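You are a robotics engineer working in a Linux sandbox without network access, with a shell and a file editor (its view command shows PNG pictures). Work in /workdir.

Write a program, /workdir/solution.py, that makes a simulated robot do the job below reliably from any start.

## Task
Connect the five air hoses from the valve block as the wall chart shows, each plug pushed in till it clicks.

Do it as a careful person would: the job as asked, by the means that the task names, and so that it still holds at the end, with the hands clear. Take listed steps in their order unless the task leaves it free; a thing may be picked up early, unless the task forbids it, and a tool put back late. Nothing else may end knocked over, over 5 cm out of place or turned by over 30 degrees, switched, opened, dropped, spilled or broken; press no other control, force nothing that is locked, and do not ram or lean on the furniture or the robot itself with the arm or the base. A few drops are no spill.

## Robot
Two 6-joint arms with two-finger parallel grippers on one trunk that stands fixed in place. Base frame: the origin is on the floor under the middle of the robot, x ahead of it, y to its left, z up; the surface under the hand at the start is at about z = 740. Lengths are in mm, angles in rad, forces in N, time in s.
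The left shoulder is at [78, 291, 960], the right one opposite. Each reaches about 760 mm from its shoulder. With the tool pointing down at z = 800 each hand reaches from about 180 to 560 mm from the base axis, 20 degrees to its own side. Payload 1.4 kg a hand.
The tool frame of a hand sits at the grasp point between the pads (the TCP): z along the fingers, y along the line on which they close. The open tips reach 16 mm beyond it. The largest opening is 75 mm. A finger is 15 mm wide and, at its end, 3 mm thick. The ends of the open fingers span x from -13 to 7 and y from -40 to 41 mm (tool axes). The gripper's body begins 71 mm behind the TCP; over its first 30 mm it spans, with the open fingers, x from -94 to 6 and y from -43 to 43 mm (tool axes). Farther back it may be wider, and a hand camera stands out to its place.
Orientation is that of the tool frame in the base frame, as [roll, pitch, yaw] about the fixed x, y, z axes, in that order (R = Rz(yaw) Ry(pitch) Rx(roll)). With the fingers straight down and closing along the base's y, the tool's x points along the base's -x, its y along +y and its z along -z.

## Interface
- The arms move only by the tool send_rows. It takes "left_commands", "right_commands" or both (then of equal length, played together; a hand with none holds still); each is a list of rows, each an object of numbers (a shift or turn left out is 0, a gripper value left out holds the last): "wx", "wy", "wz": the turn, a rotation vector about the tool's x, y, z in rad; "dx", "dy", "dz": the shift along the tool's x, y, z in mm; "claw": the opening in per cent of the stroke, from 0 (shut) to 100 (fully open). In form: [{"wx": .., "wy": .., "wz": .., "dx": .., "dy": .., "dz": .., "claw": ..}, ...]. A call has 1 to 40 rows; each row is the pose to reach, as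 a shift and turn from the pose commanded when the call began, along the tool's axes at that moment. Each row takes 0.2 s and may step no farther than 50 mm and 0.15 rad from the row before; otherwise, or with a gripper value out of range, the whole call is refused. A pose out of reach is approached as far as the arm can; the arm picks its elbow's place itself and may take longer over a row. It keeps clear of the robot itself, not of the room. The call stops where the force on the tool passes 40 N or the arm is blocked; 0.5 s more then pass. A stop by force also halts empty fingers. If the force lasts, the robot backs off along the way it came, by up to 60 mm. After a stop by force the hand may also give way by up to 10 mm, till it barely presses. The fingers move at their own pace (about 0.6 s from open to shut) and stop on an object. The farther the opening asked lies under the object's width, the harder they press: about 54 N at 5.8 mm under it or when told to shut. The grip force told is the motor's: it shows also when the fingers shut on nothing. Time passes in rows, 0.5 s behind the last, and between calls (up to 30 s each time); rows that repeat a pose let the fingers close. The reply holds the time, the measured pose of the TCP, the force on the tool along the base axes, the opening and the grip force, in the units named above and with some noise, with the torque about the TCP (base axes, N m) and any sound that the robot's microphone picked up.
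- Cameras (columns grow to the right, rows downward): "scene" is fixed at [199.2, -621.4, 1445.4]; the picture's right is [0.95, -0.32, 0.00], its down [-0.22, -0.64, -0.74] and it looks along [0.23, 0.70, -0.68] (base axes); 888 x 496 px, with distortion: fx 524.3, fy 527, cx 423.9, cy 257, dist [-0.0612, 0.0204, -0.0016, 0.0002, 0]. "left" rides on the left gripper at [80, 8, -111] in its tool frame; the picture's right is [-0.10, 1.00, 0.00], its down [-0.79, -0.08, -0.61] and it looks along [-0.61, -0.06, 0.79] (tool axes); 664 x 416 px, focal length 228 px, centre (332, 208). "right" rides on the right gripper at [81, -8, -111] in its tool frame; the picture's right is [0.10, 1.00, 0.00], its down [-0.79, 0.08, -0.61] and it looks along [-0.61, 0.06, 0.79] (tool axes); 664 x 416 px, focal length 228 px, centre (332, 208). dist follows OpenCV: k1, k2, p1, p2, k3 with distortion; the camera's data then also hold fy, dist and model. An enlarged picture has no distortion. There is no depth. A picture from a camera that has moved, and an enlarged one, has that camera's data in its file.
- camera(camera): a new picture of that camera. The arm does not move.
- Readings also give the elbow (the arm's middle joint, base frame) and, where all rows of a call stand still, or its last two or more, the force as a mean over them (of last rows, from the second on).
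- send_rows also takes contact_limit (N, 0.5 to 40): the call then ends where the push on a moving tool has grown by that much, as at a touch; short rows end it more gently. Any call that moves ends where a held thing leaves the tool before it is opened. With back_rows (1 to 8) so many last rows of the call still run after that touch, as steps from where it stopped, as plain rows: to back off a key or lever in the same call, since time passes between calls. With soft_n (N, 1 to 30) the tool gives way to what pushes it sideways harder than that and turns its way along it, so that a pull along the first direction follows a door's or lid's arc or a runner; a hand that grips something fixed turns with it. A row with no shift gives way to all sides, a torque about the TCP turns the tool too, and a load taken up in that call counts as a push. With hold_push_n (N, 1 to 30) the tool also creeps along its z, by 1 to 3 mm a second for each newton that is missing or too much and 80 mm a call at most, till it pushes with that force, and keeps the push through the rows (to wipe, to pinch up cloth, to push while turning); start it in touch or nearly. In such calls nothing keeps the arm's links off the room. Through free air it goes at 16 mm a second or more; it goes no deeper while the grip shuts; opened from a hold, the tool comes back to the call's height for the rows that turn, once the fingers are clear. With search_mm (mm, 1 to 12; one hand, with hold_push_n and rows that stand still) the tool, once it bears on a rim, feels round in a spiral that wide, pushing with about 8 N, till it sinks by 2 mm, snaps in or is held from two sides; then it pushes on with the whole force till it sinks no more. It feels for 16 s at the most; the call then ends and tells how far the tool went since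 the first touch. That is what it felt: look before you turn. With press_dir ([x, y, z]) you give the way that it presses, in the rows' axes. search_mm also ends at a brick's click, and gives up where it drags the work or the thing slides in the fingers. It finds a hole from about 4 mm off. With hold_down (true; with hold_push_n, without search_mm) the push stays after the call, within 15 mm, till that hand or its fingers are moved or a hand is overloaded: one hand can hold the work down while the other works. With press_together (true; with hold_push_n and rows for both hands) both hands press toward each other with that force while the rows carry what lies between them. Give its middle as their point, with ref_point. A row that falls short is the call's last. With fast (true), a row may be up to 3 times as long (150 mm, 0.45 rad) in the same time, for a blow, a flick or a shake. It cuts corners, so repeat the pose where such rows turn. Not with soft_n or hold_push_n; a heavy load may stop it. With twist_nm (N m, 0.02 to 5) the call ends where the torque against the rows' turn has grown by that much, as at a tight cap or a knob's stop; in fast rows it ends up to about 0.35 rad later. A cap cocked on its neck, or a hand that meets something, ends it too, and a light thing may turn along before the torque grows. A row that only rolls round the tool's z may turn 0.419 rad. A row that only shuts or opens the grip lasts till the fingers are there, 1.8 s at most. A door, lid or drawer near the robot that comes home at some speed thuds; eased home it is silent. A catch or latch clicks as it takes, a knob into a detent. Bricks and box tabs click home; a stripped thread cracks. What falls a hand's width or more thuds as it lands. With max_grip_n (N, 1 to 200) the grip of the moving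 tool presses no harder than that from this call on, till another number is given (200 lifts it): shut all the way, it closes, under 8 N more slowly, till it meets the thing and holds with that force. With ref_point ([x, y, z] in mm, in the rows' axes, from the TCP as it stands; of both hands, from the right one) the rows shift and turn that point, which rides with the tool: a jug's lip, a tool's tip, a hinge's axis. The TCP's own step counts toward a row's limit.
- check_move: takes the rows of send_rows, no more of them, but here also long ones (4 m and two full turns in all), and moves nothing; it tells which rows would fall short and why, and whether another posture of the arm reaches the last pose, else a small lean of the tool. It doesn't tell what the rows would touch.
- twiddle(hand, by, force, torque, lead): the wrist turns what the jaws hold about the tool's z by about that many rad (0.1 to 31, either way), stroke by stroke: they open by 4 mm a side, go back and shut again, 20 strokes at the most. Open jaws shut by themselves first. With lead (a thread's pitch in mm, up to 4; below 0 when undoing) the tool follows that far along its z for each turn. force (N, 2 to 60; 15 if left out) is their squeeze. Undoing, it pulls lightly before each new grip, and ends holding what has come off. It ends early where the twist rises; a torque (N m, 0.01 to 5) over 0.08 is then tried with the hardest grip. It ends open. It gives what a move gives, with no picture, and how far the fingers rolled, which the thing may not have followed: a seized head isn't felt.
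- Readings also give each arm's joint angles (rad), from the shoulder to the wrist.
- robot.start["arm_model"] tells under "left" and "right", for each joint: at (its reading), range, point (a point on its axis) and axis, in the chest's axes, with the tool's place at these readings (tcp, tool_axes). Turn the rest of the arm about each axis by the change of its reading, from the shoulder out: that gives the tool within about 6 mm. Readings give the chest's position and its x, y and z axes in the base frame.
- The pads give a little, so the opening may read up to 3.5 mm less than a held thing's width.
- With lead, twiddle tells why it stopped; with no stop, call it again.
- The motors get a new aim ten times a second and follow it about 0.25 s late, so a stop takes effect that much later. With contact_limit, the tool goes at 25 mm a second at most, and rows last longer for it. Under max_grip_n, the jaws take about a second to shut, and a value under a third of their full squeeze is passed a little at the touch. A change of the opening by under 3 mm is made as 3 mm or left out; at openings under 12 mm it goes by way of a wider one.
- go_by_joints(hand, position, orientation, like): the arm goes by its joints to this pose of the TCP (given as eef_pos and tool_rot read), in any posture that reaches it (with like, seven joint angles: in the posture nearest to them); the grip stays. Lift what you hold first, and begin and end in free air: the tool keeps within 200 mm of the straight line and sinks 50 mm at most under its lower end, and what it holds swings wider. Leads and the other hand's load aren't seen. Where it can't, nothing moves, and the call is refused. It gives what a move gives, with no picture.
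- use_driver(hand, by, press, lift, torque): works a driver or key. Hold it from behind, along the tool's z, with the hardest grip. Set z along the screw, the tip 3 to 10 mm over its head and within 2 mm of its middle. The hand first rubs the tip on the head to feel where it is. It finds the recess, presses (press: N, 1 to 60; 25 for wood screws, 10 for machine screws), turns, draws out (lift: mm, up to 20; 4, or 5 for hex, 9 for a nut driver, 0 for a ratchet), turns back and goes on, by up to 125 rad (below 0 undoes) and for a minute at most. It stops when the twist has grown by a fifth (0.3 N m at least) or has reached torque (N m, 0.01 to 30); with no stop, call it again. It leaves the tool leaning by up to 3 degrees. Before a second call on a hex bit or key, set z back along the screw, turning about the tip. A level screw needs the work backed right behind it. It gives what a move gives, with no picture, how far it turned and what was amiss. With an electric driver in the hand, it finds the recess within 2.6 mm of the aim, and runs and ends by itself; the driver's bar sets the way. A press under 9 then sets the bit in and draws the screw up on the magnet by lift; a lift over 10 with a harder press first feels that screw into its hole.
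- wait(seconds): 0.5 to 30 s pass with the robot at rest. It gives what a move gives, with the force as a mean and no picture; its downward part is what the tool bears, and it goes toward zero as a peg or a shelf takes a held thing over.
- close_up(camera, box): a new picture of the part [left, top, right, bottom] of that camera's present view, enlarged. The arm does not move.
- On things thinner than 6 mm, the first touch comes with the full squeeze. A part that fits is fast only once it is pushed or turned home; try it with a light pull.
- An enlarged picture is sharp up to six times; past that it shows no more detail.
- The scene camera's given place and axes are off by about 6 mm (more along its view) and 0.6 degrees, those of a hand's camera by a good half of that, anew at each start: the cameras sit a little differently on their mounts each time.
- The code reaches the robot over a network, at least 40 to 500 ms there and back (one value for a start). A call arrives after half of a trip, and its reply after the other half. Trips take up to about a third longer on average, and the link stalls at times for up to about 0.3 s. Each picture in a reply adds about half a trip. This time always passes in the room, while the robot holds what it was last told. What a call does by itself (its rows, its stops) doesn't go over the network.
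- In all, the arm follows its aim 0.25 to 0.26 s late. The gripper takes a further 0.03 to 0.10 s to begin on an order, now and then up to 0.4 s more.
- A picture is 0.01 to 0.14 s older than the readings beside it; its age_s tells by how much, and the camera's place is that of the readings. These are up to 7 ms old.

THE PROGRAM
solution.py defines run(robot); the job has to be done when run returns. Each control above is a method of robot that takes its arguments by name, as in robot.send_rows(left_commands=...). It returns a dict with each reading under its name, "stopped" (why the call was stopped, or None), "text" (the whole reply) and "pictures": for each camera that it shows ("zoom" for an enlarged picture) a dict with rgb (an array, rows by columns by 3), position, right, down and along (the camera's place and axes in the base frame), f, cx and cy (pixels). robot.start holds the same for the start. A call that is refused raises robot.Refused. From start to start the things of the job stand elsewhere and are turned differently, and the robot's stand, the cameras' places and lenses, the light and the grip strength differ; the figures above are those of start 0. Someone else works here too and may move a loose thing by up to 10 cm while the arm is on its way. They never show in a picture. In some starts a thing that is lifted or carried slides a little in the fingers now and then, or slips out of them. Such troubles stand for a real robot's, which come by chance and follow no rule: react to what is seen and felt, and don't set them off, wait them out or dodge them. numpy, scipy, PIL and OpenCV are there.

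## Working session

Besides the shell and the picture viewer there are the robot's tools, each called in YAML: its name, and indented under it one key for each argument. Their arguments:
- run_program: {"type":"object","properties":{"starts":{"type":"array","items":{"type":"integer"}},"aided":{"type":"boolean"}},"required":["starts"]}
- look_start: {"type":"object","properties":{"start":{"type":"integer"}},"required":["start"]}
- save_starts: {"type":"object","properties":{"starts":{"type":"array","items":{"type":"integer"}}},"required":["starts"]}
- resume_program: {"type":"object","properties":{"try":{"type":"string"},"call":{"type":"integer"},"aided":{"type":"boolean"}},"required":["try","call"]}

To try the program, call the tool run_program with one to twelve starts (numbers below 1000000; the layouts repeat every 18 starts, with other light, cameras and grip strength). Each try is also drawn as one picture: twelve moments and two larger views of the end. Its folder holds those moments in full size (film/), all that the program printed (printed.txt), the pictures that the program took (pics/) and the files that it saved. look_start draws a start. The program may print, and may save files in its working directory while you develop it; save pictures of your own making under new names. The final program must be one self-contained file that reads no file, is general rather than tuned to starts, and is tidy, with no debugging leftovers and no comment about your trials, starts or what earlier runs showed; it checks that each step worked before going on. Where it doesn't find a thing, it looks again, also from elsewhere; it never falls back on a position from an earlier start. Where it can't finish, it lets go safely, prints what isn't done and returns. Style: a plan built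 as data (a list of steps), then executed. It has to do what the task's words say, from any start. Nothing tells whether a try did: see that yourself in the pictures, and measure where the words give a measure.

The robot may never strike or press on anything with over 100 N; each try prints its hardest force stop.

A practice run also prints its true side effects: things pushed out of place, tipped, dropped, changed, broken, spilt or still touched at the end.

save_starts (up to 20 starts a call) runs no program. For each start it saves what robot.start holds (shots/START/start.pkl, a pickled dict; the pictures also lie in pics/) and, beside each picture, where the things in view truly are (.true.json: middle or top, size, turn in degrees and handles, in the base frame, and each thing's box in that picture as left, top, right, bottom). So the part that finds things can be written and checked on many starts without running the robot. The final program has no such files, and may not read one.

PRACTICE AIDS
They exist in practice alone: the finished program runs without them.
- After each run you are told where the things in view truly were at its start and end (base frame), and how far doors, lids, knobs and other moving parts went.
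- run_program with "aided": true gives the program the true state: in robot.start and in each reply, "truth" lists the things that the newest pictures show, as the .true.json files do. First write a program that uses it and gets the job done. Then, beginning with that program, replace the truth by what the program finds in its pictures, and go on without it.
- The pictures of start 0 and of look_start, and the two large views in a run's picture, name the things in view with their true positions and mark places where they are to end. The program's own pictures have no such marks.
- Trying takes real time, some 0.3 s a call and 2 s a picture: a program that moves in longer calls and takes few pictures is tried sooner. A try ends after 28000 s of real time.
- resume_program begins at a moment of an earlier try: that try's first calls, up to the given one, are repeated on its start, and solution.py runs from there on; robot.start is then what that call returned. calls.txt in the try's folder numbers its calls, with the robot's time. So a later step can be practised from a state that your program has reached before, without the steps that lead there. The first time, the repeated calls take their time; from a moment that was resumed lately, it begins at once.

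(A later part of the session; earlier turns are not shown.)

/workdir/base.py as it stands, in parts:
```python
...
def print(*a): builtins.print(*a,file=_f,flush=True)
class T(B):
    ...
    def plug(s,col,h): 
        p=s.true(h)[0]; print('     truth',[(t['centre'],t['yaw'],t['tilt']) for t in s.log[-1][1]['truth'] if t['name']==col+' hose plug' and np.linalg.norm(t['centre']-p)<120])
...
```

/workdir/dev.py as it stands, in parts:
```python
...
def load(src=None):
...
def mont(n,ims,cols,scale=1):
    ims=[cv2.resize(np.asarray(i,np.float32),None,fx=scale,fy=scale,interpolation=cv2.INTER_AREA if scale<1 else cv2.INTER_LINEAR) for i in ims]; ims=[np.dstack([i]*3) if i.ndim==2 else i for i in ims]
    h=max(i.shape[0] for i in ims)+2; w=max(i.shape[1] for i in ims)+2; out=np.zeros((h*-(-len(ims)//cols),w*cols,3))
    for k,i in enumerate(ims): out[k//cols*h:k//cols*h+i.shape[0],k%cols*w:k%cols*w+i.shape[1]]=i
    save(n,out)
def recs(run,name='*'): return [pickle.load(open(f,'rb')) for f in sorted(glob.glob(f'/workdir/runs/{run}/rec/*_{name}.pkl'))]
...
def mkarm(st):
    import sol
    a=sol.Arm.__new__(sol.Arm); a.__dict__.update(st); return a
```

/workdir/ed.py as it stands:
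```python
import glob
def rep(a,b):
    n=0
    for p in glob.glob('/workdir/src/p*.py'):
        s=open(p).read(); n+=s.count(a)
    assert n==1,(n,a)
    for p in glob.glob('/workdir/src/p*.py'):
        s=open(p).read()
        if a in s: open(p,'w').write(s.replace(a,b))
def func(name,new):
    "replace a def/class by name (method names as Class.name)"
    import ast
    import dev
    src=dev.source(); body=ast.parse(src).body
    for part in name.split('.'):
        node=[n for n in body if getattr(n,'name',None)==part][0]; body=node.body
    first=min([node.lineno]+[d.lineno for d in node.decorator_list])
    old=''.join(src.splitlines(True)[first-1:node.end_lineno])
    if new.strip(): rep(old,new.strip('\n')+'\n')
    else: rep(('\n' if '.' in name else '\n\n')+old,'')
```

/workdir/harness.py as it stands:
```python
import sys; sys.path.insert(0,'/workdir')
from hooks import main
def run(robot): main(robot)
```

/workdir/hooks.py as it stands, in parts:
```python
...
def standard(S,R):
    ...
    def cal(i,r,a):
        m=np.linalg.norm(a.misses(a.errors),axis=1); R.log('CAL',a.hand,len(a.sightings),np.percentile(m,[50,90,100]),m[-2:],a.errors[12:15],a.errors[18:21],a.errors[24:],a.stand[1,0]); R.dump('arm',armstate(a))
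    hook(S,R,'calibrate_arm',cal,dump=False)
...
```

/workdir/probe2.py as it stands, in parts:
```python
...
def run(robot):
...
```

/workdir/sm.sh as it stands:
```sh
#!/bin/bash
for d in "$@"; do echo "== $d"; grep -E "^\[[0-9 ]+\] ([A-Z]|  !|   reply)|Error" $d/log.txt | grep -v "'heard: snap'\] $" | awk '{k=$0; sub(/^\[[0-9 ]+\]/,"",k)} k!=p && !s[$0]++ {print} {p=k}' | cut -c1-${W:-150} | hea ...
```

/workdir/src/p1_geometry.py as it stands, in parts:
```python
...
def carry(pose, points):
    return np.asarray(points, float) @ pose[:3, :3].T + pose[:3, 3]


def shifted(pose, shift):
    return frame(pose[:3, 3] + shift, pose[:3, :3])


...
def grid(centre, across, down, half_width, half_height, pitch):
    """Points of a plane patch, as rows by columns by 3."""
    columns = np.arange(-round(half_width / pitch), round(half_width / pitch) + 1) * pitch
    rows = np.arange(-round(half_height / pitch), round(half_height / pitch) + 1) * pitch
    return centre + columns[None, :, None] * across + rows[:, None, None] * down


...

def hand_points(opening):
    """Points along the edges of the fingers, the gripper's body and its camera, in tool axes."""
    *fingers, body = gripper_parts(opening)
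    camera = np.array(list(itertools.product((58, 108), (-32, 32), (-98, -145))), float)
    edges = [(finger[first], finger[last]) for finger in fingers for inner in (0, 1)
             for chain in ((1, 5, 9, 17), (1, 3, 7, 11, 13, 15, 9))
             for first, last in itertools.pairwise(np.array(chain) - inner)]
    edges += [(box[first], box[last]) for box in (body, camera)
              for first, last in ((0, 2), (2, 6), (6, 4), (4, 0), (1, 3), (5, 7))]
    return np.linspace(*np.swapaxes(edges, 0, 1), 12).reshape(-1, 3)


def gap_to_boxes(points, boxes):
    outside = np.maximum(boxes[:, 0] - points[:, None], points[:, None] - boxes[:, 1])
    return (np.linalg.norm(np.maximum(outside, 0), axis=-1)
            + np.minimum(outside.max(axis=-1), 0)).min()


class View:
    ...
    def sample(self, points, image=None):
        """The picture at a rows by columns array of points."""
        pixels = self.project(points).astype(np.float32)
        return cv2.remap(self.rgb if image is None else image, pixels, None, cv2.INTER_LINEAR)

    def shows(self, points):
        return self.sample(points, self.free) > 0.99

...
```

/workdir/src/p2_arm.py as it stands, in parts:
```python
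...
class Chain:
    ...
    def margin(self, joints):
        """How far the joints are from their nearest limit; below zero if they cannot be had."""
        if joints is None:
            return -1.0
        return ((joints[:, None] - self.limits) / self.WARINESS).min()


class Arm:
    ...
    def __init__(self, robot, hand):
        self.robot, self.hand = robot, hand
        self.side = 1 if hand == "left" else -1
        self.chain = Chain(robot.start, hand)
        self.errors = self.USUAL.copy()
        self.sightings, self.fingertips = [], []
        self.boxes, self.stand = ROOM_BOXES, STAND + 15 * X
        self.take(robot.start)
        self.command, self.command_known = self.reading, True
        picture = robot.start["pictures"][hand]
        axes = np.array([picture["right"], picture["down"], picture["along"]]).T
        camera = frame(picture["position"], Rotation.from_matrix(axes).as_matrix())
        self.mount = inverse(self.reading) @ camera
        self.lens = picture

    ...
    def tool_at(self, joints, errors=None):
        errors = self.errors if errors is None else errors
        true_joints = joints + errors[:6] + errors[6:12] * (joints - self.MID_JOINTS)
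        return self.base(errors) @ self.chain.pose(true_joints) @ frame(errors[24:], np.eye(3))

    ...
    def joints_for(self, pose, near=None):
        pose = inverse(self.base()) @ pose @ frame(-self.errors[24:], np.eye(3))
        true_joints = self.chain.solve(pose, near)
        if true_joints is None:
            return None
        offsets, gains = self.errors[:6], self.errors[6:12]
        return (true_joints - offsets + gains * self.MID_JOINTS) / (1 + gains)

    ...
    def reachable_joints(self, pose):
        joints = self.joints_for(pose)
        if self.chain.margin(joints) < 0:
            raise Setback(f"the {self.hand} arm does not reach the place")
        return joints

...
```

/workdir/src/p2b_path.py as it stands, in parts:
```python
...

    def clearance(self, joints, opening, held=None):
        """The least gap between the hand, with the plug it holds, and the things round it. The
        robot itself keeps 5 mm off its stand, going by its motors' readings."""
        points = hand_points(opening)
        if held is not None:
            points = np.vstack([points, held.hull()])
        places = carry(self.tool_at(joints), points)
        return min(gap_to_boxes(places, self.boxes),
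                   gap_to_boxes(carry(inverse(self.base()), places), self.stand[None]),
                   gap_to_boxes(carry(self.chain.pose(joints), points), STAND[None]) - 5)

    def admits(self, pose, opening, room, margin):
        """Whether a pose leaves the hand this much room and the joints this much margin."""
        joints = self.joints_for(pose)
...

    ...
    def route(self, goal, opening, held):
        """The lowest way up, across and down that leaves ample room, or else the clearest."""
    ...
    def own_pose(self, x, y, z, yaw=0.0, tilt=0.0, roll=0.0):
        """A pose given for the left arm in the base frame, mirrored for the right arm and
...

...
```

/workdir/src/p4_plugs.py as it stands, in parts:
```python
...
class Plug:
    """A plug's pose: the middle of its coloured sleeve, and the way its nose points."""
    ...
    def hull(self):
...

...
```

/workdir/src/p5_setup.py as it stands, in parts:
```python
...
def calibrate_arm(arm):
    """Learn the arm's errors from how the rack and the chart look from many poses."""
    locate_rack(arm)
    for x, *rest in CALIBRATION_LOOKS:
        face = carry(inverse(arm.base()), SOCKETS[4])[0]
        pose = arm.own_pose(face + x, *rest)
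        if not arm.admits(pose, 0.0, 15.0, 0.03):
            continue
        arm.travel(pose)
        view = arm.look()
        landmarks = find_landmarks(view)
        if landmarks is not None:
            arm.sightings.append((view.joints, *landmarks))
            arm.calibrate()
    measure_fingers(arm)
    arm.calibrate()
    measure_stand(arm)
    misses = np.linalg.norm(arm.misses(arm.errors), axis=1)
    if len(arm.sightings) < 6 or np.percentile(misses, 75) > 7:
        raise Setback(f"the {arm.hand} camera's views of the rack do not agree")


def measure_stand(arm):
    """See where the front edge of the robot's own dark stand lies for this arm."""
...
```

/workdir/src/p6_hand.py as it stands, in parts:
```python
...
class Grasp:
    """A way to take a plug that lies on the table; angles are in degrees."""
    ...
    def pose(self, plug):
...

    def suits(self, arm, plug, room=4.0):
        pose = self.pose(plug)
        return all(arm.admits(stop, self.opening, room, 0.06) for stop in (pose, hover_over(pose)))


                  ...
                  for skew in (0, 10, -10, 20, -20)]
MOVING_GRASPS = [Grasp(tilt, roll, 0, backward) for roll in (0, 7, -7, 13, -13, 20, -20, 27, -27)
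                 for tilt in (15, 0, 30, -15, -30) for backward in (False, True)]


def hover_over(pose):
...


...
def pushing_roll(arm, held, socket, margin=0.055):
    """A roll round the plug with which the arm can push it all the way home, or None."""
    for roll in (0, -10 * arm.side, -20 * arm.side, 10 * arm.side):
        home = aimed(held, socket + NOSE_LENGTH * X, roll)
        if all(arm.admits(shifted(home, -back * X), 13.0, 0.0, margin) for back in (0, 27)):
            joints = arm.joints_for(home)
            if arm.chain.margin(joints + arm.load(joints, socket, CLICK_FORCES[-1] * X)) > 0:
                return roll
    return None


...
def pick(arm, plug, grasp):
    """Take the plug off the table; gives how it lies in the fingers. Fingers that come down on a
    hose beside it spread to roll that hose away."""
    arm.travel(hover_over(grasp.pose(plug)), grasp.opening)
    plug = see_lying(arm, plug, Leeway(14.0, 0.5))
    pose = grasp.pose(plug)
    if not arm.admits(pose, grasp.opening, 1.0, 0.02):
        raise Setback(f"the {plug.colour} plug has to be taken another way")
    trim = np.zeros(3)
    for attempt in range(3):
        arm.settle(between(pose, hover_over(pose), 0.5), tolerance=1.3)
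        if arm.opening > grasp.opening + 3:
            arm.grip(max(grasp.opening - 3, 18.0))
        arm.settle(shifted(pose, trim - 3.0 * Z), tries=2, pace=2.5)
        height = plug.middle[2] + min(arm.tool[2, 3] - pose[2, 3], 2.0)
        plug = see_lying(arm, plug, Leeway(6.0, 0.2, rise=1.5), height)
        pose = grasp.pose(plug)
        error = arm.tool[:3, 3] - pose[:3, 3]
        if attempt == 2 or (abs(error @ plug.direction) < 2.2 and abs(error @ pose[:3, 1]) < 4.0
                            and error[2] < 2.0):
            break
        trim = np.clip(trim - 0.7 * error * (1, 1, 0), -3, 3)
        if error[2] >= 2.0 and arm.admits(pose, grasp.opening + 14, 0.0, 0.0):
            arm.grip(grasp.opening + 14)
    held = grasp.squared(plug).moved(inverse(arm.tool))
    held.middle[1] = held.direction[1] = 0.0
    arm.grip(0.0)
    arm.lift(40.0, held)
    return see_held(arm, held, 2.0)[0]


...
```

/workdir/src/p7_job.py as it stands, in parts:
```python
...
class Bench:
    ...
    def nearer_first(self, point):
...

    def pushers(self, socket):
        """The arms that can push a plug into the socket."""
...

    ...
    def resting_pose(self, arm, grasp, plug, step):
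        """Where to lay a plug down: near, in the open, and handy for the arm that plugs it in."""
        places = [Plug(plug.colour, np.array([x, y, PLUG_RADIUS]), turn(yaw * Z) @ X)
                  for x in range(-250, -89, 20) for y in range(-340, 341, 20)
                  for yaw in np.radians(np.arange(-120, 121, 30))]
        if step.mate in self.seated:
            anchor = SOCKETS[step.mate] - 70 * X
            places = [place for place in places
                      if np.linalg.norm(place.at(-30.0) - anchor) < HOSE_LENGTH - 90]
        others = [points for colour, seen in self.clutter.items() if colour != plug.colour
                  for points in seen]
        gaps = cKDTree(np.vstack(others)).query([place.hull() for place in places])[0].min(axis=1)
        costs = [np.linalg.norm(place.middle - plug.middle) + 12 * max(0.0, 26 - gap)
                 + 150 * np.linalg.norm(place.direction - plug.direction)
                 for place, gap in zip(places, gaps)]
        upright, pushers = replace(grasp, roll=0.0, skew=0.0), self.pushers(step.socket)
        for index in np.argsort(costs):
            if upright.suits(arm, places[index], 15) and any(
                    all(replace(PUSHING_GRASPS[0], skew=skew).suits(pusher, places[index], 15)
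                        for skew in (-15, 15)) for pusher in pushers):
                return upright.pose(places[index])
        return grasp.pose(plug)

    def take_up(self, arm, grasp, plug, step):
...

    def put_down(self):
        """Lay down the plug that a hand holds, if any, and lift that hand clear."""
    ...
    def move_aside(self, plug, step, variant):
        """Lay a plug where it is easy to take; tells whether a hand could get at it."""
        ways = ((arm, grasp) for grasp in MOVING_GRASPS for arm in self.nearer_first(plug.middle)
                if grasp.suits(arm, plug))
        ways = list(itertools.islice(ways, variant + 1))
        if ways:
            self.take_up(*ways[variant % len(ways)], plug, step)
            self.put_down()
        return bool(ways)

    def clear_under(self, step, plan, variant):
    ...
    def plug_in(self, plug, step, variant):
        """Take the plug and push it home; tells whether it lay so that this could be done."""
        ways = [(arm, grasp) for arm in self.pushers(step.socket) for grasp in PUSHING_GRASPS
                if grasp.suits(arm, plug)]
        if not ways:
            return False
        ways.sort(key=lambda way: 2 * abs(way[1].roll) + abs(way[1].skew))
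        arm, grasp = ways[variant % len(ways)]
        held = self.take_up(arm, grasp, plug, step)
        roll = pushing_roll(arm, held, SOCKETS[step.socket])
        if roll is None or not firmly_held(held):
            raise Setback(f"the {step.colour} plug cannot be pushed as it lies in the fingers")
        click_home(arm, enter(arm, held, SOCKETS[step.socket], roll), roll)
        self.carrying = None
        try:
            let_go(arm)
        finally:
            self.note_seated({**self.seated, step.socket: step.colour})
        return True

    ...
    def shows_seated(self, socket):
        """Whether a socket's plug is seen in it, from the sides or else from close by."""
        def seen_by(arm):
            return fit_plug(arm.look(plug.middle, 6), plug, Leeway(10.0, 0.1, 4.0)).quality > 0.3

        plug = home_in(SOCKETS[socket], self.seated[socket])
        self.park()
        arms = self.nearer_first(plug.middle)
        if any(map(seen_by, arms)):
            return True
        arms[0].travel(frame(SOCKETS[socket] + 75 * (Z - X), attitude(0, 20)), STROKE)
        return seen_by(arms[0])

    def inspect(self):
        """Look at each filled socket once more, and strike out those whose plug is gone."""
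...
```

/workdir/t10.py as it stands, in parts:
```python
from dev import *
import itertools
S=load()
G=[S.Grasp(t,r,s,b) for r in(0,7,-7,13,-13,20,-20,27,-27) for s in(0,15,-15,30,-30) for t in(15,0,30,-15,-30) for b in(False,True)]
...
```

```bash
cd /workdir && cat > e2.py <<'EOF'
from ed import *
func('measure_stand','')
rep('    measure_stand(arm)\n','')
rep('self.boxes, self.stand = ROOM_BOXES, STAND + 15 * X','self.boxes = ROOM_BOXES')
func('Arm.clearance','''    def clearance(self, joints, opening, held=None):
        """The least gap between the hand, with the plug it holds, and the things round it. The
        robot itself keeps a little off its stand, going by its motors' readings."""
        points = hand_points(opening)
        if held is not None:
            points = np.vstack([points, held.hull()])
        return min(gap_to_boxes(carry(self.tool_at(joints), points), self.boxes),
                   gap_to_boxes(carry(self.chain.pose(joints), points), STAND[None]) - 2)
''')
rep('''MOVING_GRASPS = [Grasp(tilt, roll, 0, backward) for roll in (0, 7, -7, 13, -13, 20, -20, 27, -27)
                 for tilt in (15, 0, 30, -15, -30) for backward in (False, True)]
''','''MOVING_GRASPS = [Grasp(tilt, roll, skew, backward) for tilt in (15, 0, 30, -15, -30)
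                 for roll in (0, 7, -7, 13, -13, 20, -20, 27, -27)
                 for skew in (0, 15, -15, 30, -30) for backward in (False, True)]


def ways_to_take(plug, arms, grasps, rooms):
    """The arms and grasps that can take a plug: first those that are plain and leave most room."""
    def cost(way):
        grasp, _, room = way
        return grasp.roll ** 2 + grasp.skew ** 2 / 3 + 1000 / room

    given = set()
    for grasp, arm, room in sorted(itertools.product(grasps, arms, rooms), key=cost):
        if (arm, grasp) not in given and grasp.suits(arm, plug, room):
            given.add((arm, grasp))
            yield arm, grasp


def choose(ways, variant):
    """The best way, or for a later variant one of the next best; None if there is none."""
    ways = list(itertools.islice(ways, 2 * variant + 1))
    return ways[2 * variant % len(ways)] if ways else None
''')
rep('def suits(self, arm, plug, room=4.0):','def suits(self, arm, plug, room):')
rep('''        ways = ((arm, grasp) for grasp in MOVING_GRASPS for arm in self.nearer_first(plug.middle)
                if grasp.suits(arm, plug))
        ways = list(itertools.islice(ways, variant + 1))
        if ways:
            self.take_up(*ways[variant % len(ways)], plug, step)
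            self.put_down()
        return bool(ways)
''','''        arms = self.nearer_first(plug.middle)
        way = choose(ways_to_take(plug, arms, MOVING_GRASPS, (8.0, 4.0, 2.0)), variant)
        if way:
            self.take_up(*way, plug, step)
            self.put_down()
        return bool(way)
''')
rep('''        ways = [(arm, grasp) for arm in self.pushers(step.socket) for grasp in PUSHING_GRASPS
                if grasp.suits(arm, plug)]
        if not ways:
            return False
        ways.sort(key=lambda way: 2 * abs(way[1].roll) + abs(way[1].skew))
        arm, grasp = ways[variant % len(ways)]
''','''        arms = self.pushers(step.socket)
        way = choose(ways_to_take(plug, arms, PUSHING_GRASPS, (8.0, 4.0)), variant)
        if not way:
            return False
        arm, grasp = way
''')
rep('arm.admits(pose, grasp.opening, 1.0, 0.02)','arm.admits(pose, grasp.opening, 0.5, 0.02)')
rep('''def hand_points(opening):''','''@functools.lru_cache
def hand_points(opening):''')
rep('import itertools\n','import functools\nimport itertools\n')
EOF
python e2.py && sed -i "s/,a.stand\[1,0\])/)/" hooks.py && cat > t12.py <<'EOF'
from dev import *
S=load(); rng=np.random.default_rng(0)
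for run in('022_start0','022_start9'):
  arms=[mkarm(st) for st in recs(run,'arm')]
  for a in arms: a.chain.limits[2,0]=.55
  worst=[]
  for k in range(40):
    yaw=rng.uniform(-3.1,3.1); p=S.Plug('red',np.array([rng.choice([-20,-265 if run[-1]=='0' else -360,rng.uniform(-260,-20)]),rng.uniform(-400,400),6.65]),np.array([np.cos(yaw),np.sin(yaw),0]))
    t=time.time(); w=S.choose(S.ways_to_take(p,arms,S.MOVING_GRASPS,(8,4,2)),0); t1=time.time()-t
    if not w: print('none',p.middle.round(),round(p.yaw),'%.1f'%t1); continue
    a,g=w; a.joints=a.joints_for(a.own_pose(290,440,970,0,-8,-15)); t=time.time()
    path=np.array(a.route(a.reachable_joints(S.hover_over(g.pose(p))),g.opening,None)); t2=time.time()-t
    worst.append((min(a.clearance(j,g.opening) for j in path),np.abs(np.diff(np.vstack([a.joints,path]),axis=0)).max(),min(a.chain.margin(j) for j in path),len(path),t1,t2,min(a.tool_at(j)[2,3] for j in path[:-1])))
  worst=np.array(worst); print(worst.min(0),worst.max(0),worst.mean(0))
EOF
python t12.py
```

```text
none [ -20. -387.    7.] 49 11.2
[ 4.12  0.1   0.04  8.    0.    0.02 61.  ] [76.26  0.24  0.15 23.    9.59  0.18 79.14] [18.09  0.12  0.11 14.74  1.71  0.06 68.15]
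[ 8.02  0.1   0.05  8.    0.    0.02 60.99] [110.04   0.24   0.15  24.    10.1    0.15  75.71] [25.71  0.13  0.11 14.72  1.71  0.04 70.63]
```

```bash
cd /workdir && cat > e3.py <<'EOF'
from ed import *
func('Arm.admits','''    def room_at(self, pose, opening, margin):
        """The clearance at a pose; there is none if the joints are left less than this margin."""
        joints = self.joints_for(pose)
        return self.clearance(joints, opening) if self.chain.margin(joints) > margin else -np.inf
''')
func('Grasp.suits','''    def room(self, arm, plug):
        pose = self.pose(plug)
        room = arm.room_at(pose, self.opening, 0.06)
        return room if room < 0 else min(room, arm.room_at(hover_over(pose), self.opening, 0.06))
''')
func('ways_to_take','''def ways_to_take(plug, arms, grasps, needs):
    """The arms and grasps that can take a plug: first those that are plain and leave most room."""
    def cost(way):
        grasp, _, need = way
        return grasp.roll ** 2 + grasp.skew ** 2 / 3 + 1000 / need

    rooms = {}
    for grasp, arm, need in sorted(itertools.product(grasps, arms, needs), key=cost):
        if (arm, grasp) not in rooms:
            rooms[arm, grasp] = grasp.room(arm, plug)
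        if need == max((met for met in needs if met < rooms[arm, grasp]), default=None):
            yield arm, grasp
''')
rep('if not arm.admits(pose, 0.0, 15.0, 0.03):','if arm.room_at(pose, 0.0, 0.03) < 15:')
rep('all(arm.admits(shifted(home, -back * X), 13.0, 0.0, margin) for back in (0, 27))','all(arm.room_at(shifted(home, -back * X), 13.0, margin) > 0 for back in (0, 27))')
rep('if not arm.admits(pose, grasp.opening, 0.5, 0.02):','if arm.room_at(pose, grasp.opening, 0.02) < 0.5:')
rep('arm.admits(pose, grasp.opening + 14, 0.0, 0.0):','arm.room_at(pose, grasp.opening + 14, 0.0) > 1:')
rep('''            if upright.suits(arm, places[index], 15) and any(
                    all(replace(PUSHING_GRASPS[0], skew=skew).suits(pusher, places[index], 15)
''','''            if upright.room(arm, places[index]) > 15 and any(
                    all(replace(PUSHING_GRASPS[0], skew=skew).room(pusher, places[index]) > 15
''')
EOF
python e3.py && python t12.py && cp harness.py solution.py
```

```text
none [ -20. -387.    7.] 49 4.0
[ 4.12  0.1   0.04  8.    0.    0.01 61.  ] [76.26  0.24  0.15 23.    3.26  0.16 79.14] [18.09  0.12  0.11 14.74  0.82  0.05 68.15]
[ 8.02  0.1   0.05  8.    0.    0.02 60.99] [110.04   0.24   0.15  24.     3.81   0.25  75.71] [25.71  0.13  0.11 14.72  0.72  0.04 70.63]
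```

run_program:
  starts: [0,7,8,9,14,16,17,11]

```text
start 0: the program ran to its end; ended at 806 s after 443 calls; force stops 0; side effects: none; picture: runs/025_start0/film.png
truly, at the start (base frame, mm): yellow air hose middle [296.0, 182.0, 743.0]; yellow hose plug middle [312.0, 407.0, 747.0], turned 175.0 degrees; yellow hose plug middle [276.0, -43.0, 747.0], turned -5.0 degrees; blue air hose middle [396.0, 11.0, 743.0]; blue hose plug middle [392.0, 236.0, 747.0], turned -179.0 degrees; blue hose plug middle [396.0, -215.0, 747.0], turned 0.0 degrees; green air hose middle [184.0, 46.0, 743.0]; green hose plug middle [179.0, 272.0, 747.0], turned -179.0 degrees; green hose plug middle [184.0, -179.0, 747.0], turned 1.0 degrees; red air hose middle [263.0, 63.0, 743.0]; red hose plug middle [270.0, 288.0, 747.0], turned 178.0 degrees; red hose plug middle [251.0, -162.0, 747.0], turned -3.0 degrees; white air hose middle [351.0, -45.0, 743.0]; white hose plug middle [358.0, 180.0, 747.0], turned 178.0 degrees; white hose plug middle [340.0, -271.0, 747.0], turned -2.0 degrees
truly, at the end (base frame, mm): yellow air hose middle [343.0, 34.0, 760.0]; yellow hose plug middle [435.0, 122.0, 782.0], turned 87.0 degrees; yellow hose plug middle [435.0, -100.0, 782.0], turned -90.0 degrees; blue air hose middle [390.0, 197.0, 763.0]; blue hose plug middle [435.0, 350.0, 782.0], turned -90.0 degrees; blue hose plug middle [435.0, 86.0, 782.0], turned 90.0 degrees; green air hose middle [348.0, -98.0, 767.0]; green hose plug middle [435.0, 50.0, 782.0], turned 91.0 degrees; green hose plug middle [436.0, -256.0, 782.0], turned 90.0 degrees; red air hose middle [325.0, 115.0, 761.0]; red hose plug middle [435.0, 220.0, 782.0], turned 89.0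 degrees; red hose plug middle [435.0, 14.0, 782.0], turned 93.0 degrees; white air hose middle [366.0, -98.0, 760.0]; white hose plug middle [435.0, -22.0, 782.0], turned 93.0 degrees; white hose plug middle [435.0, -178.0, 782.0], turned -91.0 degrees; copper nozzle middle [325.0, -640.0, 875.0], turned -90.0 degrees
All five hoses are connected as the chart shows.

start 7: the program ran to its end; ended at 769 s after 459 calls; force stops 0; side effects: none; picture: runs/025_start7/film.png
truly, at the start (base frame, mm): yellow air hose middle [279.0, 140.0, 743.0]; yellow hose plug middle [269.0, 365.0, 747.0], turned -178.0 degrees; yellow hose plug middle [284.0, -86.0, 747.0], turned 2.0 degrees; blue air hose middle [376.0, 138.0, 743.0]; blue hose plug middle [338.0, 360.0, 747.0], turned -171.0 degrees; blue hose plug middle [410.0, -85.0, 747.0], turned 9.0 degrees; green air hose middle [210.0, -40.0, 743.0]; green hose plug middle [186.0, 182.0, 747.0], turned -177.0 degrees; green hose plug middle [230.0, -264.0, 747.0], turned 5.0 degrees; red air hose middle [213.0, 90.0, 744.0]; red hose plug middle [191.0, 310.0, 747.0], turned 6.0 degrees; red hose plug middle [235.0, -129.0, 747.0], turned 174.0 degrees; white air hose middle [346.0, 9.0, 743.0]; white hose plug middle [312.0, 232.0, 747.0], turned -172.0 degrees; white hose plug middle [376.0, -214.0, 747.0], turned 8.0 degrees; scrap tray middle [355.0, -450.0, 751.0], turned -90.0 degrees
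truly, at the end (base frame, mm): yellow air hose middle [333.0, 11.0, 757.0]; yellow hose plug middle [435.0, 122.0, 782.0], turned 90.0 degrees; yellow hose plug middle [435.0, -100.0, 782.0], turned -90.0 degrees; blue air hose middle [382.0, 210.0, 759.0]; blue hose plug middle [435.0, 350.0, 782.0], turned -89.0 degrees; blue hose plug middle [435.0, 86.0, 782.0], turned 89.0 degrees; green air hose middle [348.0, -102.0, 764.0]; green hose plug middle [435.0, 50.0, 782.0], turned 91.0 degrees; green hose plug middle [435.0, -256.0, 782.0], turned 92.0 degrees; red air hose middle [326.0, 114.0, 760.0]; red hose plug middle [435.0, 220.0, 782.0], turned 78.0 degrees; red hose plug middle [435.0, 14.0, 782.0], turned -89.0 degrees; white air hose middle [373.0, -62.0, 758.0]; white hose plug middle [435.0, -22.0, 782.0], turned 90.0 degrees; white hose plug middle [435.0, -178.0, 782.0], turned -89.0 degrees; copper nozzle middle [325.0, -640.0, 875.0], turned -90.0 degrees
All five hoses are connected as the chart shows.

start 8: the program ran to its end; ended at 1503 s after 975 calls; force stops 0; side effects: none; picture: runs/025_start8/film.png
truly, at the start (base frame, mm): yellow air hose middle [434.0, -44.0, 743.0]; yellow hose plug middle [408.0, 180.0, 747.0], turned -175.0 degrees; yellow hose plug middle [454.0, -268.0, 747.0], turned 4.0 degrees; blue air hose middle [482.0, 116.0, 744.0]; blue hose plug middle [508.0, 338.0, 747.0], turned -11.0 degrees; blue hose plug middle [460.0, -106.0, 747.0], turned 168.0 degrees; green air hose middle [285.0, -1.0, 743.0]; green hose plug middle [300.0, 224.0, 747.0], turned 176.0 degrees; green hose plug middle [266.0, -226.0, 747.0], turned -4.0 degrees; red air hose middle [352.0, 88.0, 743.0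]; red hose plug middle [363.0, 313.0, 747.0], turned 177.0 degrees; red hose plug middle [337.0, -137.0, 747.0], turned -3.0 degrees; white air hose middle [459.0, 14.0, 746.0]; white hose plug middle [380.0, 187.0, 750.0], turned 77.0 degrees; white hose plug middle [432.0, -202.0, 747.0], turned 171.0 degrees
truly, at the end (base frame, mm): yellow air hose middle [429.0, 9.0, 758.0]; yellow hose plug middle [535.0, 122.0, 782.0], turned -92.0 degrees; yellow hose plug middle [535.0, -100.0, 782.0], turned -88.0 degrees; blue air hose middle [441.0, 202.0, 763.0]; blue hose plug middle [535.0, 350.0, 782.0], turned -90.0 degrees; blue hose plug middle [535.0, 86.0, 782.0], turned -91.0 degrees; green air hose middle [446.0, -102.0, 766.0]; green hose plug middle [535.0, 50.0, 782.0], turned 90.0 degrees; green hose plug middle [535.0, -256.0, 782.0], turned 93.0 degrees; red air hose middle [425.0, 115.0, 761.0]; red hose plug middle [535.0, 220.0, 782.0], turned 87.0 degrees; red hose plug middle [535.0, 14.0, 782.0], turned 91.0 degrees; white air hose middle [471.0, 46.0, 757.0]; white hose plug middle [535.0, -22.0, 782.0], turned -102.0 degrees; white hose plug middle [536.0, -33.0, 747.0], turned 173.0 degrees; copper nozzle middle [425.0, -640.0, 875.0], turned -90.0 degrees
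Not done: the white hose's plug at its port (no loose white plug is in sight and reach).

start 9: the program ran to its end; ended at 1118 s after 649 calls; force stops 1, the hardest at 40 N; side effects: none; picture: runs/025_start9/film.png
truly, at the start (base frame, mm): yellow air hose middle [385.0, 190.0, 743.0]; yellow hose plug middle [362.0, 414.0, 747.0], turned -175.0 degrees; yellow hose plug middle [404.0, -35.0, 747.0], turned 5.0 degrees; blue air hose middle [495.0, -14.0, 743.0]; blue hose plug middle [474.0, 210.0, 747.0], turned 160.0 degrees; blue hose plug middle [511.0, -238.0, 747.0], turned 2.0 degrees; green air hose middle [385.0, -3.0, 744.0]; green hose plug middle [327.0, 214.0, 747.0], turned -169.0 degrees; green hose plug middle [436.0, -222.0, 747.0], turned 16.0 degrees; red air hose middle [346.0, 63.0, 743.0]; red hose plug middle [352.0, 287.0, 747.0], turned -179.0 degrees; red hose plug middle [332.0, -162.0, 747.0], turned -3.0 degrees; white air hose middle [441.0, 181.0, 746.0]; white hose plug middle [480.0, 374.0, 747.0], turned -177.0 degrees; white hose plug middle [275.0, 116.0, 747.0], turned -105.0 degrees
truly, at the end (base frame, mm): yellow air hose middle [443.0, 84.0, 760.0]; yellow hose plug middle [535.0, 172.0, 782.0], turned 86.0 degrees; yellow hose plug middle [535.0, -50.0, 782.0], turned -90.0 degrees; blue air hose middle [450.0, 258.0, 763.0]; blue hose plug middle [535.0, 400.0, 782.0], turned -89.0 degrees; blue hose plug middle [535.0, 136.0, 782.0], turned 90.0 degrees; green air hose middle [477.0, -43.0, 761.0]; green hose plug middle [535.0, 100.0, 782.0], turned 80.0 degrees; green hose plug middle [535.0, -206.0, 782.0], turned -90.0 degrees; red air hose middle [426.0, 163.0, 761.0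]; red hose plug middle [535.0, 270.0, 782.0], turned -92.0 degrees; red hose plug middle [535.0, 64.0, 782.0], turned 87.0 degrees; white air hose middle [500.0, 2.0, 785.0]; white hose plug middle [535.0, 28.0, 782.0], turned 90.0 degrees; white hose plug middle [535.0, -127.0, 782.0], turned -95.0 degrees; copper nozzle middle [425.0, -590.0, 875.0], turned -90.0 degrees
All five hoses are connected as the chart shows.

start 14: the program ran to its end; ended at 723 s after 437 calls; force stops 0; side effects: none; picture: runs/025_start14/film.png
truly, at the start (base frame, mm): yellow air hose middle [408.0, 179.0, 743.0]; yellow hose plug middle [463.0, 397.0, 747.0], turned 166.0 degrees; yellow hose plug middle [348.0, -38.0, 747.0], turned -15.0 degrees; blue air hose middle [373.0, 133.0, 746.0]; blue hose plug middle [352.0, 355.0, 747.0], turned 1.0 degrees; blue hose plug middle [419.0, -88.0, 747.0], turned -173.0 degrees; green air hose middle [268.0, 140.0, 743.0]; green hose plug middle [304.0, 363.0, 747.0], turned 167.0 degrees; green hose plug middle [231.0, -82.0, 747.0], turned -10.0 degrees; red air hose middle [283.0, 6.0, 743.0]; red hose plug middle [312.0, 229.0, 747.0], turned 168.0 degrees; red hose plug middle [260.0, -218.0, 747.0], turned -5.0 degrees; white air hose middle [366.0, 41.0, 745.0]; white hose plug middle [242.0, 45.0, 747.0], turned -37.0 degrees; white hose plug middle [369.0, -141.0, 747.0], turned -19.0 degrees
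truly, at the end (base frame, mm): yellow air hose middle [433.0, 54.0, 765.0]; yellow hose plug middle [485.0, 122.0, 782.0], turned 89.0 degrees; yellow hose plug middle [485.0, -100.0, 782.0], turned -91.0 degrees; blue air hose middle [421.0, 181.0, 757.0]; blue hose plug middle [485.0, 350.0, 782.0], turned -88.0 degrees; blue hose plug middle [485.0, 86.0, 782.0], turned -90.0 degrees; green air hose middle [397.0, -102.0, 764.0]; green hose plug middle [485.0, 50.0, 782.0], turned 85.0 degrees; green hose plug middle [484.0, -256.0, 782.0], turned 92.0 degrees; red air hose middle [375.0, 115.0, 762.0]; red hose plug middle [485.0, 220.0, 782.0], turned 87.0 degrees; red hose plug middle [485.0, 14.0, 782.0], turned 89.0 degrees; white air hose middle [424.0, -41.0, 766.0]; white hose plug middle [485.0, -22.0, 782.0], turned 90.0 degrees; white hose plug middle [485.0, -178.0, 782.0], turned -91.0 degrees; copper nozzle middle [375.0, -640.0, 875.0], turned -90.0 degrees
All five hoses are connected as the chart shows.

start 16: the program ran to its end; ended at 704 s after 457 calls; force stops 0; side effects: none; picture: runs/025_start16/film.png
truly, at the start (base frame, mm): yellow air hose middle [353.0, 22.0, 743.0]; yellow hose plug middle [346.0, 248.0, 747.0], turned -179.0 degrees; yellow hose plug middle [355.0, -203.0, 747.0], turned 1.0 degrees; blue air hose middle [393.0, -1.0, 743.0]; blue hose plug middle [389.0, 224.0, 747.0], turned -180.0 degrees; blue hose plug middle [392.0, -227.0, 747.0], turned 0.0 degrees; green air hose middle [204.0, -59.0, 743.0]; green hose plug middle [192.0, 167.0, 747.0], turned -177.0 degrees; green hose plug middle [212.0, -284.0, 747.0], turned 2.0 degrees; red air hose middle [235.0, -183.0, 743.0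]; red hose plug middle [189.0, 38.0, 747.0], turned -178.0 degrees; red hose plug middle [278.0, -404.0, 747.0], turned 12.0 degrees; white air hose middle [331.0, -115.0, 743.0]; white hose plug middle [337.0, 105.0, 747.0], turned -9.0 degrees; white hose plug middle [416.0, -309.0, 747.0], turned -133.0 degrees
truly, at the end (base frame, mm): yellow air hose middle [354.0, -101.0, 762.0]; yellow hose plug middle [435.0, -28.0, 782.0], turned -85.0 degrees; yellow hose plug middle [435.0, -250.0, 782.0], turned -90.0 degrees; blue air hose middle [363.0, 36.0, 760.0]; blue hose plug middle [435.0, 200.0, 782.0], turned 92.0 degrees; blue hose plug middle [435.0, -65.0, 782.0], turned 98.0 degrees; green air hose middle [346.0, -251.0, 766.0]; green hose plug middle [435.0, -100.0, 782.0], turned 91.0 degrees; green hose plug middle [435.0, -406.0, 782.0], turned 91.0 degrees; red air hose middle [325.0, -36.0, 762.0]; red hose plug middle [435.0, 70.0, 782.0], turned 90.0 degrees; red hose plug middle [435.0, -136.0, 782.0], turned 89.0 degrees; white air hose middle [372.0, -202.0, 775.0]; white hose plug middle [435.0, -172.0, 782.0], turned -93.0 degrees; white hose plug middle [435.0, -328.0, 782.0], turned -89.0 degrees; green board pack middle [175.0, 490.0, 750.0], turned -86.0 degrees
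truly, parts that move: brown mailer right lid wing turns from 90 (shut) to 0 (open) degrees: 0 at the start, 0 to 0 on the way, 0 at the end
All five hoses are connected as the chart shows.

start 17: the program ran to its end; ended at 781 s after 446 calls; force stops 0; side effects: none; picture: runs/025_start17/film.png
truly, at the start (base frame, mm): yellow air hose middle [299.0, -93.0, 743.0]; yellow hose plug middle [315.0, 132.0, 747.0], turned 176.0 degrees; yellow hose plug middle [279.0, -318.0, 747.0], turned -5.0 degrees; blue air hose middle [383.0, -9.0, 743.0]; blue hose plug middle [375.0, 216.0, 747.0], turned -178.0 degrees; blue hose plug middle [387.0, -235.0, 747.0], turned 1.0 degrees; green air hose middle [275.0, 116.0, 743.0]; green hose plug middle [314.0, 338.0, 747.0], turned 169.0 degrees; green hose plug middle [230.0, -105.0, 747.0], turned -11.0 degrees; red air hose middle [219.0, 4.0, 743.0]; red hose plug middle [250.0, 228.0, 747.0], turned 172.0 degrees; red hose plug middle [184.0, -218.0, 747.0], turned -9.0 degrees; white air hose middle [332.0, -26.0, 743.0]; white hose plug middle [338.0, 199.0, 747.0], turned 178.0 degrees; white hose plug middle [320.0, -252.0, 747.0], turned -2.0 degrees; scrap tray middle [355.0, -500.0, 751.0], turned -90.0 degrees
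truly, at the end (base frame, mm): yellow air hose middle [328.0, -43.0, 759.0]; yellow hose plug middle [435.0, 72.0, 782.0], turned 93.0 degrees; yellow hose plug middle [435.0, -150.0, 782.0], turned 86.0 degrees; blue air hose middle [387.0, 142.0, 762.0]; blue hose plug middle [435.0, 300.0, 782.0], turned -89.0 degrees; blue hose plug middle [435.0, 36.0, 782.0], turned 86.0 degrees; green air hose middle [348.0, -156.0, 766.0]; green hose plug middle [435.0, 0.0, 782.0], turned 91.0 degrees; green hose plug middle [435.0, -306.0, 782.0], turned -93.0 degrees; red air hose middle [325.0, 66.0, 762.0]; red hose plug middle [435.0, 170.0, 782.0], turned 83.0 degrees; red hose plug middle [435.0, -36.0, 782.0], turned 87.0 degrees; white air hose middle [359.0, -116.0, 756.0]; white hose plug middle [435.0, -72.0, 782.0], turned 89.0 degrees; white hose plug middle [436.0, -228.0, 782.0], turned -90.0 degrees; scrap tray middle [355.0, -500.0, 751.0], turned -90.0 degrees
truly, parts that move: brown mailer right lid wing turns from 90 (shut) to 0 (open) degrees: 0 at the start, 0 to 0 on the way, 0 at the end
All five hoses are connected as the chart shows.

start 11: the program ran to its end; ended at 667 s after 424 calls; force stops 0; side effects: none; picture: runs/025_start11/film.png
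truly, at the start (base frame, mm): yellow air hose middle [345.0, -42.0, 743.0]; yellow hose plug middle [343.0, 183.0, 747.0], turned -180.0 degrees; yellow hose plug middle [343.0, -267.0, 747.0], turned 0.0 degrees; blue air hose middle [439.0, -62.0, 743.0]; blue hose plug middle [421.0, 162.0, 747.0], turned 177.0 degrees; blue hose plug middle [455.0, -287.0, 747.0], turned 4.0 degrees; green air hose middle [223.0, 2.0, 743.0]; green hose plug middle [220.0, 227.0, 747.0], turned -180.0 degrees; green hose plug middle [220.0, -224.0, 747.0], turned 0.0 degrees; red air hose middle [441.0, 83.0, 743.0]; red hose plug middle [414.0, 306.0, 747.0], turned -173.0 degrees; red hose plug middle [464.0, -142.0, 747.0], turned 6.0 degrees; white air hose middle [393.0, -56.0, 743.0]; white hose plug middle [387.0, 169.0, 747.0], turned -179.0 degrees; white hose plug middle [395.0, -282.0, 747.0], turned 1.0 degrees; scrap tray middle [405.0, -550.0, 751.0], turned -90.0 degrees
truly, at the end (base frame, mm): yellow air hose middle [378.0, -89.0, 760.0]; yellow hose plug middle [485.0, 22.0, 782.0], turned 94.0 degrees; yellow hose plug middle [485.0, -200.0, 782.0], turned 88.0 degrees; blue air hose middle [421.0, 85.0, 762.0]; blue hose plug middle [485.0, 250.0, 782.0], turned -90.0 degrees; blue hose plug middle [485.0, -14.0, 782.0], turned 91.0 degrees; green air hose middle [395.0, -203.0, 768.0]; green hose plug middle [485.0, -50.0, 782.0], turned 91.0 degrees; green hose plug middle [485.0, -356.0, 782.0], turned 96.0 degrees; red air hose middle [442.0, 51.0, 758.0]; red hose plug middle [485.0, 120.0, 782.0], turned 88.0 degrees; red hose plug middle [485.0, -86.0, 782.0], turned -92.0 degrees; white air hose middle [400.0, -163.0, 758.0]; white hose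 plug middle [485.0, -122.0, 783.0], turned 80.0 degrees; white hose plug middle [485.0, -278.0, 782.0], turned -90.0 degrees; green board pack middle [225.0, 540.0, 750.0], turned -86.0 degrees
All five hoses are connected as the chart shows.
```

```bash
cd /workdir; cat > ev.sh <<'EOF'
#!/bin/bash
# only the takes that lead to trouble
for d in "$@"; do echo "== $d  takes $(grep -c TAKE $d/log.txt)"; N=2000 W=${W:-160} ./sm.sh $d | grep -vE "STEP|CAL|! connect|! send_batch|! settle|heard: snap|^==|PLAN|END" | awk '/TAKE/{t=$0;next} /DONE|REST/{next} {if(t)print t; t=""; print}' | sed 's/  */ /g' | head -${M:-20}; done
EOF
chmod +x ev.sh; ./ev.sh runs/025_start{0,7,11,14,16,17}; for s in 8 9; do N=300 W=160 ./sm.sh runs/025_start$s | grep -vE "STEP|CAL|! send_batch|! settle" | awk '!s[$0]++' | sed 's/  */ /g'| head -60; done
```

```text
== runs/025_start0  takes 13
[116 183] TAKE left blue [-50. 170. 7.] yaw 76 (30, 0, 0, False)
[135 223] reply send_rows ['stopped in row 10 (left hand): the arm was blocked; the commanded pose is now the measured one'] STOPPED
[409 746] TAKE right green [-195. -130. 7.] yaw 55 (30, 0, 20, False)
[443 794] INSPECT [0, 1, 2, 3, 4, 5, 6, 7, 8, 9]
== runs/025_start7  takes 13
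[420 707] TAKE right green [ -40. -362. 7.] yaw -41 (30, 0, 0, False)
[459 759] INSPECT [0, 1, 2, 3, 4, 5, 6, 7, 8, 9]
== runs/025_start11  takes 11
[392 618] TAKE right green [-152. -180. 7.] yaw -47 (30, 0, 0, False)
[424 659] INSPECT [0, 1, 2, 3, 4, 5, 6, 7, 8, 9]
== runs/025_start14  takes 13
[406 668] TAKE right green [-169. -240. 7.] yaw -54 (30, 0, 0, False)
[437 713] INSPECT [0, 1, 2, 3, 4, 5, 6, 7, 8, 9]
== runs/025_start16  takes 15
[306 464] TAKE left red [-256. 130. 7.] yaw 100 (-30, -13, 15, True)
[314 480] ! see_held Setback the fingers do not hold the red plug, or not alone 
[314 480] ! take_up Setback the fingers do not hold the red plug, or not alone 
[424 652] TAKE right green [-173. -238. 7.] yaw -72 (30, 0, 0, False)
[457 695] INSPECT [0, 1, 2, 3, 4, 5, 6, 7, 8, 9]
== runs/025_start17  takes 14
[306 540] TAKE right green [-95. -84. 7.] yaw 44 (30, 0, 0, False)
[314 554] ! take_up Setback the green plug is no longer where it was 
[411 721] TAKE left red [-111. 275. 7.] yaw 57 (30, 0, 0, False)
[446 770] INSPECT [0, 1, 2, 3, 4, 5, 6, 7, 8, 9]
== runs/025_start8
[96 106] PLAN [('blue', 3), ('blue', 0), ('white', 6), ('white', 8), ('yellow', 2), ('yellow', 7), ('red', 5), ('red', 1), ('green', 4), ('green', 9)]
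[104 106] TAKE left blue [ -92. -160. 7.] yaw -103 (30, 0, 10, False)
[137 183] DONE blue 3
[142 187] TAKE left blue [-37. 301. 7.] yaw 111 (30, -13, -20, False)
[169 239] DONE blue 0
[220 311] TAKE left white [-173. 126. 7.] yaw -146 (30, -7, 20, False)
[245 359] DONE white 6
[354 528] ! connect Setback no loose white plug is in sight and reach 
[375 552] ! connect Setback no loose white plug is in sight and reach 
[483 714] ! connect Setback no loose white plug is in sight and reach 
[536 798] ! connect Setback no loose white plug is in sight and reach 
[590 888] ! connect Setback no loose white plug is in sight and reach 
[674 1005] ! connect Setback no loose white plug is in sight and reach 
[686 1025] TAKE right yellow [-137. 119. 7.] yaw 94 (30, 0, 0, False)
[719 1080] DONE yellow 2
[726 1084] TAKE right yellow [ -93. -304. 7.] yaw -78 (30, 0, 0, False)
[748 1129] DONE yellow 7
[756 1132] TAKE left red [-211. -176. 7.] yaw -92 (30, 0, 0, False)
[788 1206] DONE red 5
[792 1210] TAKE left red [-187. 265. 7.] yaw 71 (30, 0, 0, False)
[811 1247] DONE red 1
[820 1250] TAKE right green [-251. 163. 7.] yaw 84 (30, 0, 0, False)
[847 1311] DONE green 4
[851 1315] TAKE right green [-281. -273. 7.] yaw -88 (30, -7, 20, False)
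[870 1354] DONE green 9
[881 1358] INSPECT [0, 1, 2, 3, 4, 5, 6, 7, 9]
[887 1358] ! connect Setback no loose white plug is in sight and reach 
[894 1358] ! connect Setback no loose white plug is in sight and reach 
[900 1358] ! connect Setback no loose white plug is in sight and reach 
[907 1358] ! connect Setback no loose white plug is in sight and reach 
[916 1358] ! connect Setback no loose white plug is in sight and reach 
[923 1358] ! connect Setback no loose white plug is in sight and reach 
[933 1358] INSPECT [0, 1, 2, 3, 4, 5, 6, 7, 9]
[940 1358] ! connect Setback no loose white plug is in sight and reach 
[944 1358] ! connect Setback no loose white plug is in sight and reach 
[950 1358] ! connect Setback no loose white plug is in sight and reach 
[954 1358] ! connect Setback no loose white plug is in sight and reach 
[959 1358] ! connect Setback no loose white plug is in sight and reach 
[965 1358] ! connect Setback no loose white plug is in sight and reach 
[975 1358] INSPECT [0, 1, 2, 3, 4, 5, 6, 7, 9]
[975 1358] END cpu 628
== runs/025_start9
[95 109] PLAN [('blue', 3), ('blue', 0), ('yellow', 2), ('yellow', 7), ('red', 5), ('red', 1), ('green', 4), ('green', 9), ('white', 6), ('white', 8)]
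[102 134] TAKE right blue [ -39. -326. 7.] yaw -88 (15, 7, 0, False)
[114 154] REST [-112. -236. 17.] yaw -60
[123 168] TAKE left blue [-120. -248. 7.] yaw -91 (30, 0, 10, False)
[145 215] DONE blue 3
[149 218] TAKE left white [-67. 263. 7.] yaw 95 (15, 0, 0, False)
[159 236] REST [-250. 115. 17.] yaw 90
[167 256] TAKE left blue [-234. 93. 7.] yaw 147 (15, 0, 0, True)
[182 278] REST [-230. 245. 17.] yaw -90
[190 295] TAKE left blue [-227. 239. 7.] yaw 98 (30, 0, 0, False)
[222 353] DONE blue 0
[227 356] TAKE left yellow [-183. 303. 7.] yaw 91 (30, 0, 0, False)
[246 400] DONE yellow 2
[250 403] TAKE left yellow [-139. -131. 7.] yaw -82 (30, 0, 0, False)
[274 450] DONE yellow 7
[279 454] TAKE left red [-217. -256. 7.] yaw -89 (30, 0, 0, False)
[313 519] DONE red 5
[317 522] TAKE left red [-196. 193. 7.] yaw 86 (30, 0, 0, False)
[340 558] reply send_rows ['stopped in row 1 (left hand): the force on the tool passed its limit at 40 N (the readings are from after the stop); the commande
[340 558] ! take_up Setback the left arm stopped in row 1 (left hand): the force on the tool passed its limit at 40 N (the readings are from after the stop); 
[340 558] ! connect Setback the left arm stopped in row 1 (left hand): the force on the tool passed its limit at 40 N (the readings are from after the stop); 
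[340 558] REST [-150. 211. 17.] yaw 90
[358 586] TAKE left red [-157. 237. 7.] yaw 95 (30, 0, 0, False)
[379 627] DONE red 1
[384 630] TAKE right green [-223. 117. 7.] yaw 120 (30, -7, 0, False)
[422 700] DONE green 4
[427 705] TAKE right green [ -28. -265. 7.] yaw -82 (30, 13, 0, False)
[447 751] DONE green 9
[456 755] TAKE left white [-243. 305. 7.] yaw 97 (30, 0, 0, False)
[476 810] reply send_rows ['stopped in row 11 (left hand): the arm was blocked; the commanded pose is now the measured one'] STOPPED
[477 813] ! connect Setback the white plug has not clicked home 
[477 813] REST [-250. 291. 17.] yaw 90
[490 831] TAKE left white [-238. 278. 7.] yaw 62 (30, 0, 0, False)
[524 897] reply send_rows ['stopped in row 10 (left hand): the arm was blocked; the commanded pose is now the measured one'] STOPPED
[525 900] ! connect Setback the white plug has not clicked home 
[525 900] REST [-215. 272. 17.] yaw 60
[538 917] TAKE left white [-202. 268. 7.] yaw 47 (-30, 0, 0, False)
[548 939] REST [-205. 268. 17.] yaw 60
[558 950] TAKE left white [-210. 253. 7.] yaw 44 (30, 0, -10, False)
[580 1001] DONE white 6
[585 1004] TAKE left white [-133. -49. 7.] yaw -144 (15, 0, 0, False)
[605 1040] ! see_held Setback the fingers do not hold the white plug, or not alone 
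[605 1040] ! take_up Setback the fingers do not hold the white plug, or not alone 
[605 1040] ! connect Setback the fingers do not hold the white plug, or not alone 
[605 1040] REST [-174. -78. 17.] yaw -30
[613 1056] TAKE right white [-159. -98. 7.] yaw -63 (30, 0, 10, False)
[637 1104] DONE white 8
[649 1108] INSPECT [0, 1, 2, 3, 4, 5, 6, 7, 8, 9]
[649 1108] END cpu 173
```

```bash
cd /workdir && cat > tv.py <<'EOF'
# plan views of the table at the surveys nearest before given calls
from dev import *
S=load(); ims=[]
for arg in sys.argv[1:]:
    if 'start' in arg: run=arg; fs=sorted(glob.glob(f'runs/{run}/rec/*_table.pkl')); continue
    g=[f for f in fs if int(f.split('_')[-2])<=int(arg)][-2:]
    pts=S.grid(np.array([-130.,0,5]),-S.Y,-S.X,420,160,1.1); best=np.full(pts.shape[:2],1e9); im=np.zeros(pts.shape,np.float32)
    for f in g:
        v=pickle.load(open(f,'rb')); d=np.linalg.norm(pts-v.eye,axis=-1)+1e4*~v.shows(pts); m=d<best; im[m]=v.sample(pts)[m]; best=np.minimum(best,d)
    im=np.clip(im,0,255).astype(np.uint8); cv2.putText(im,run+' '+arg,(2,14),0,.5,(255,255,0)); ims.append(im)
mont('v/t.png',ims,2)
EOF
python tv.py 025_start8 104 142 173 249 025_start9 149 456 490 585
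```

```text
(no output)
```

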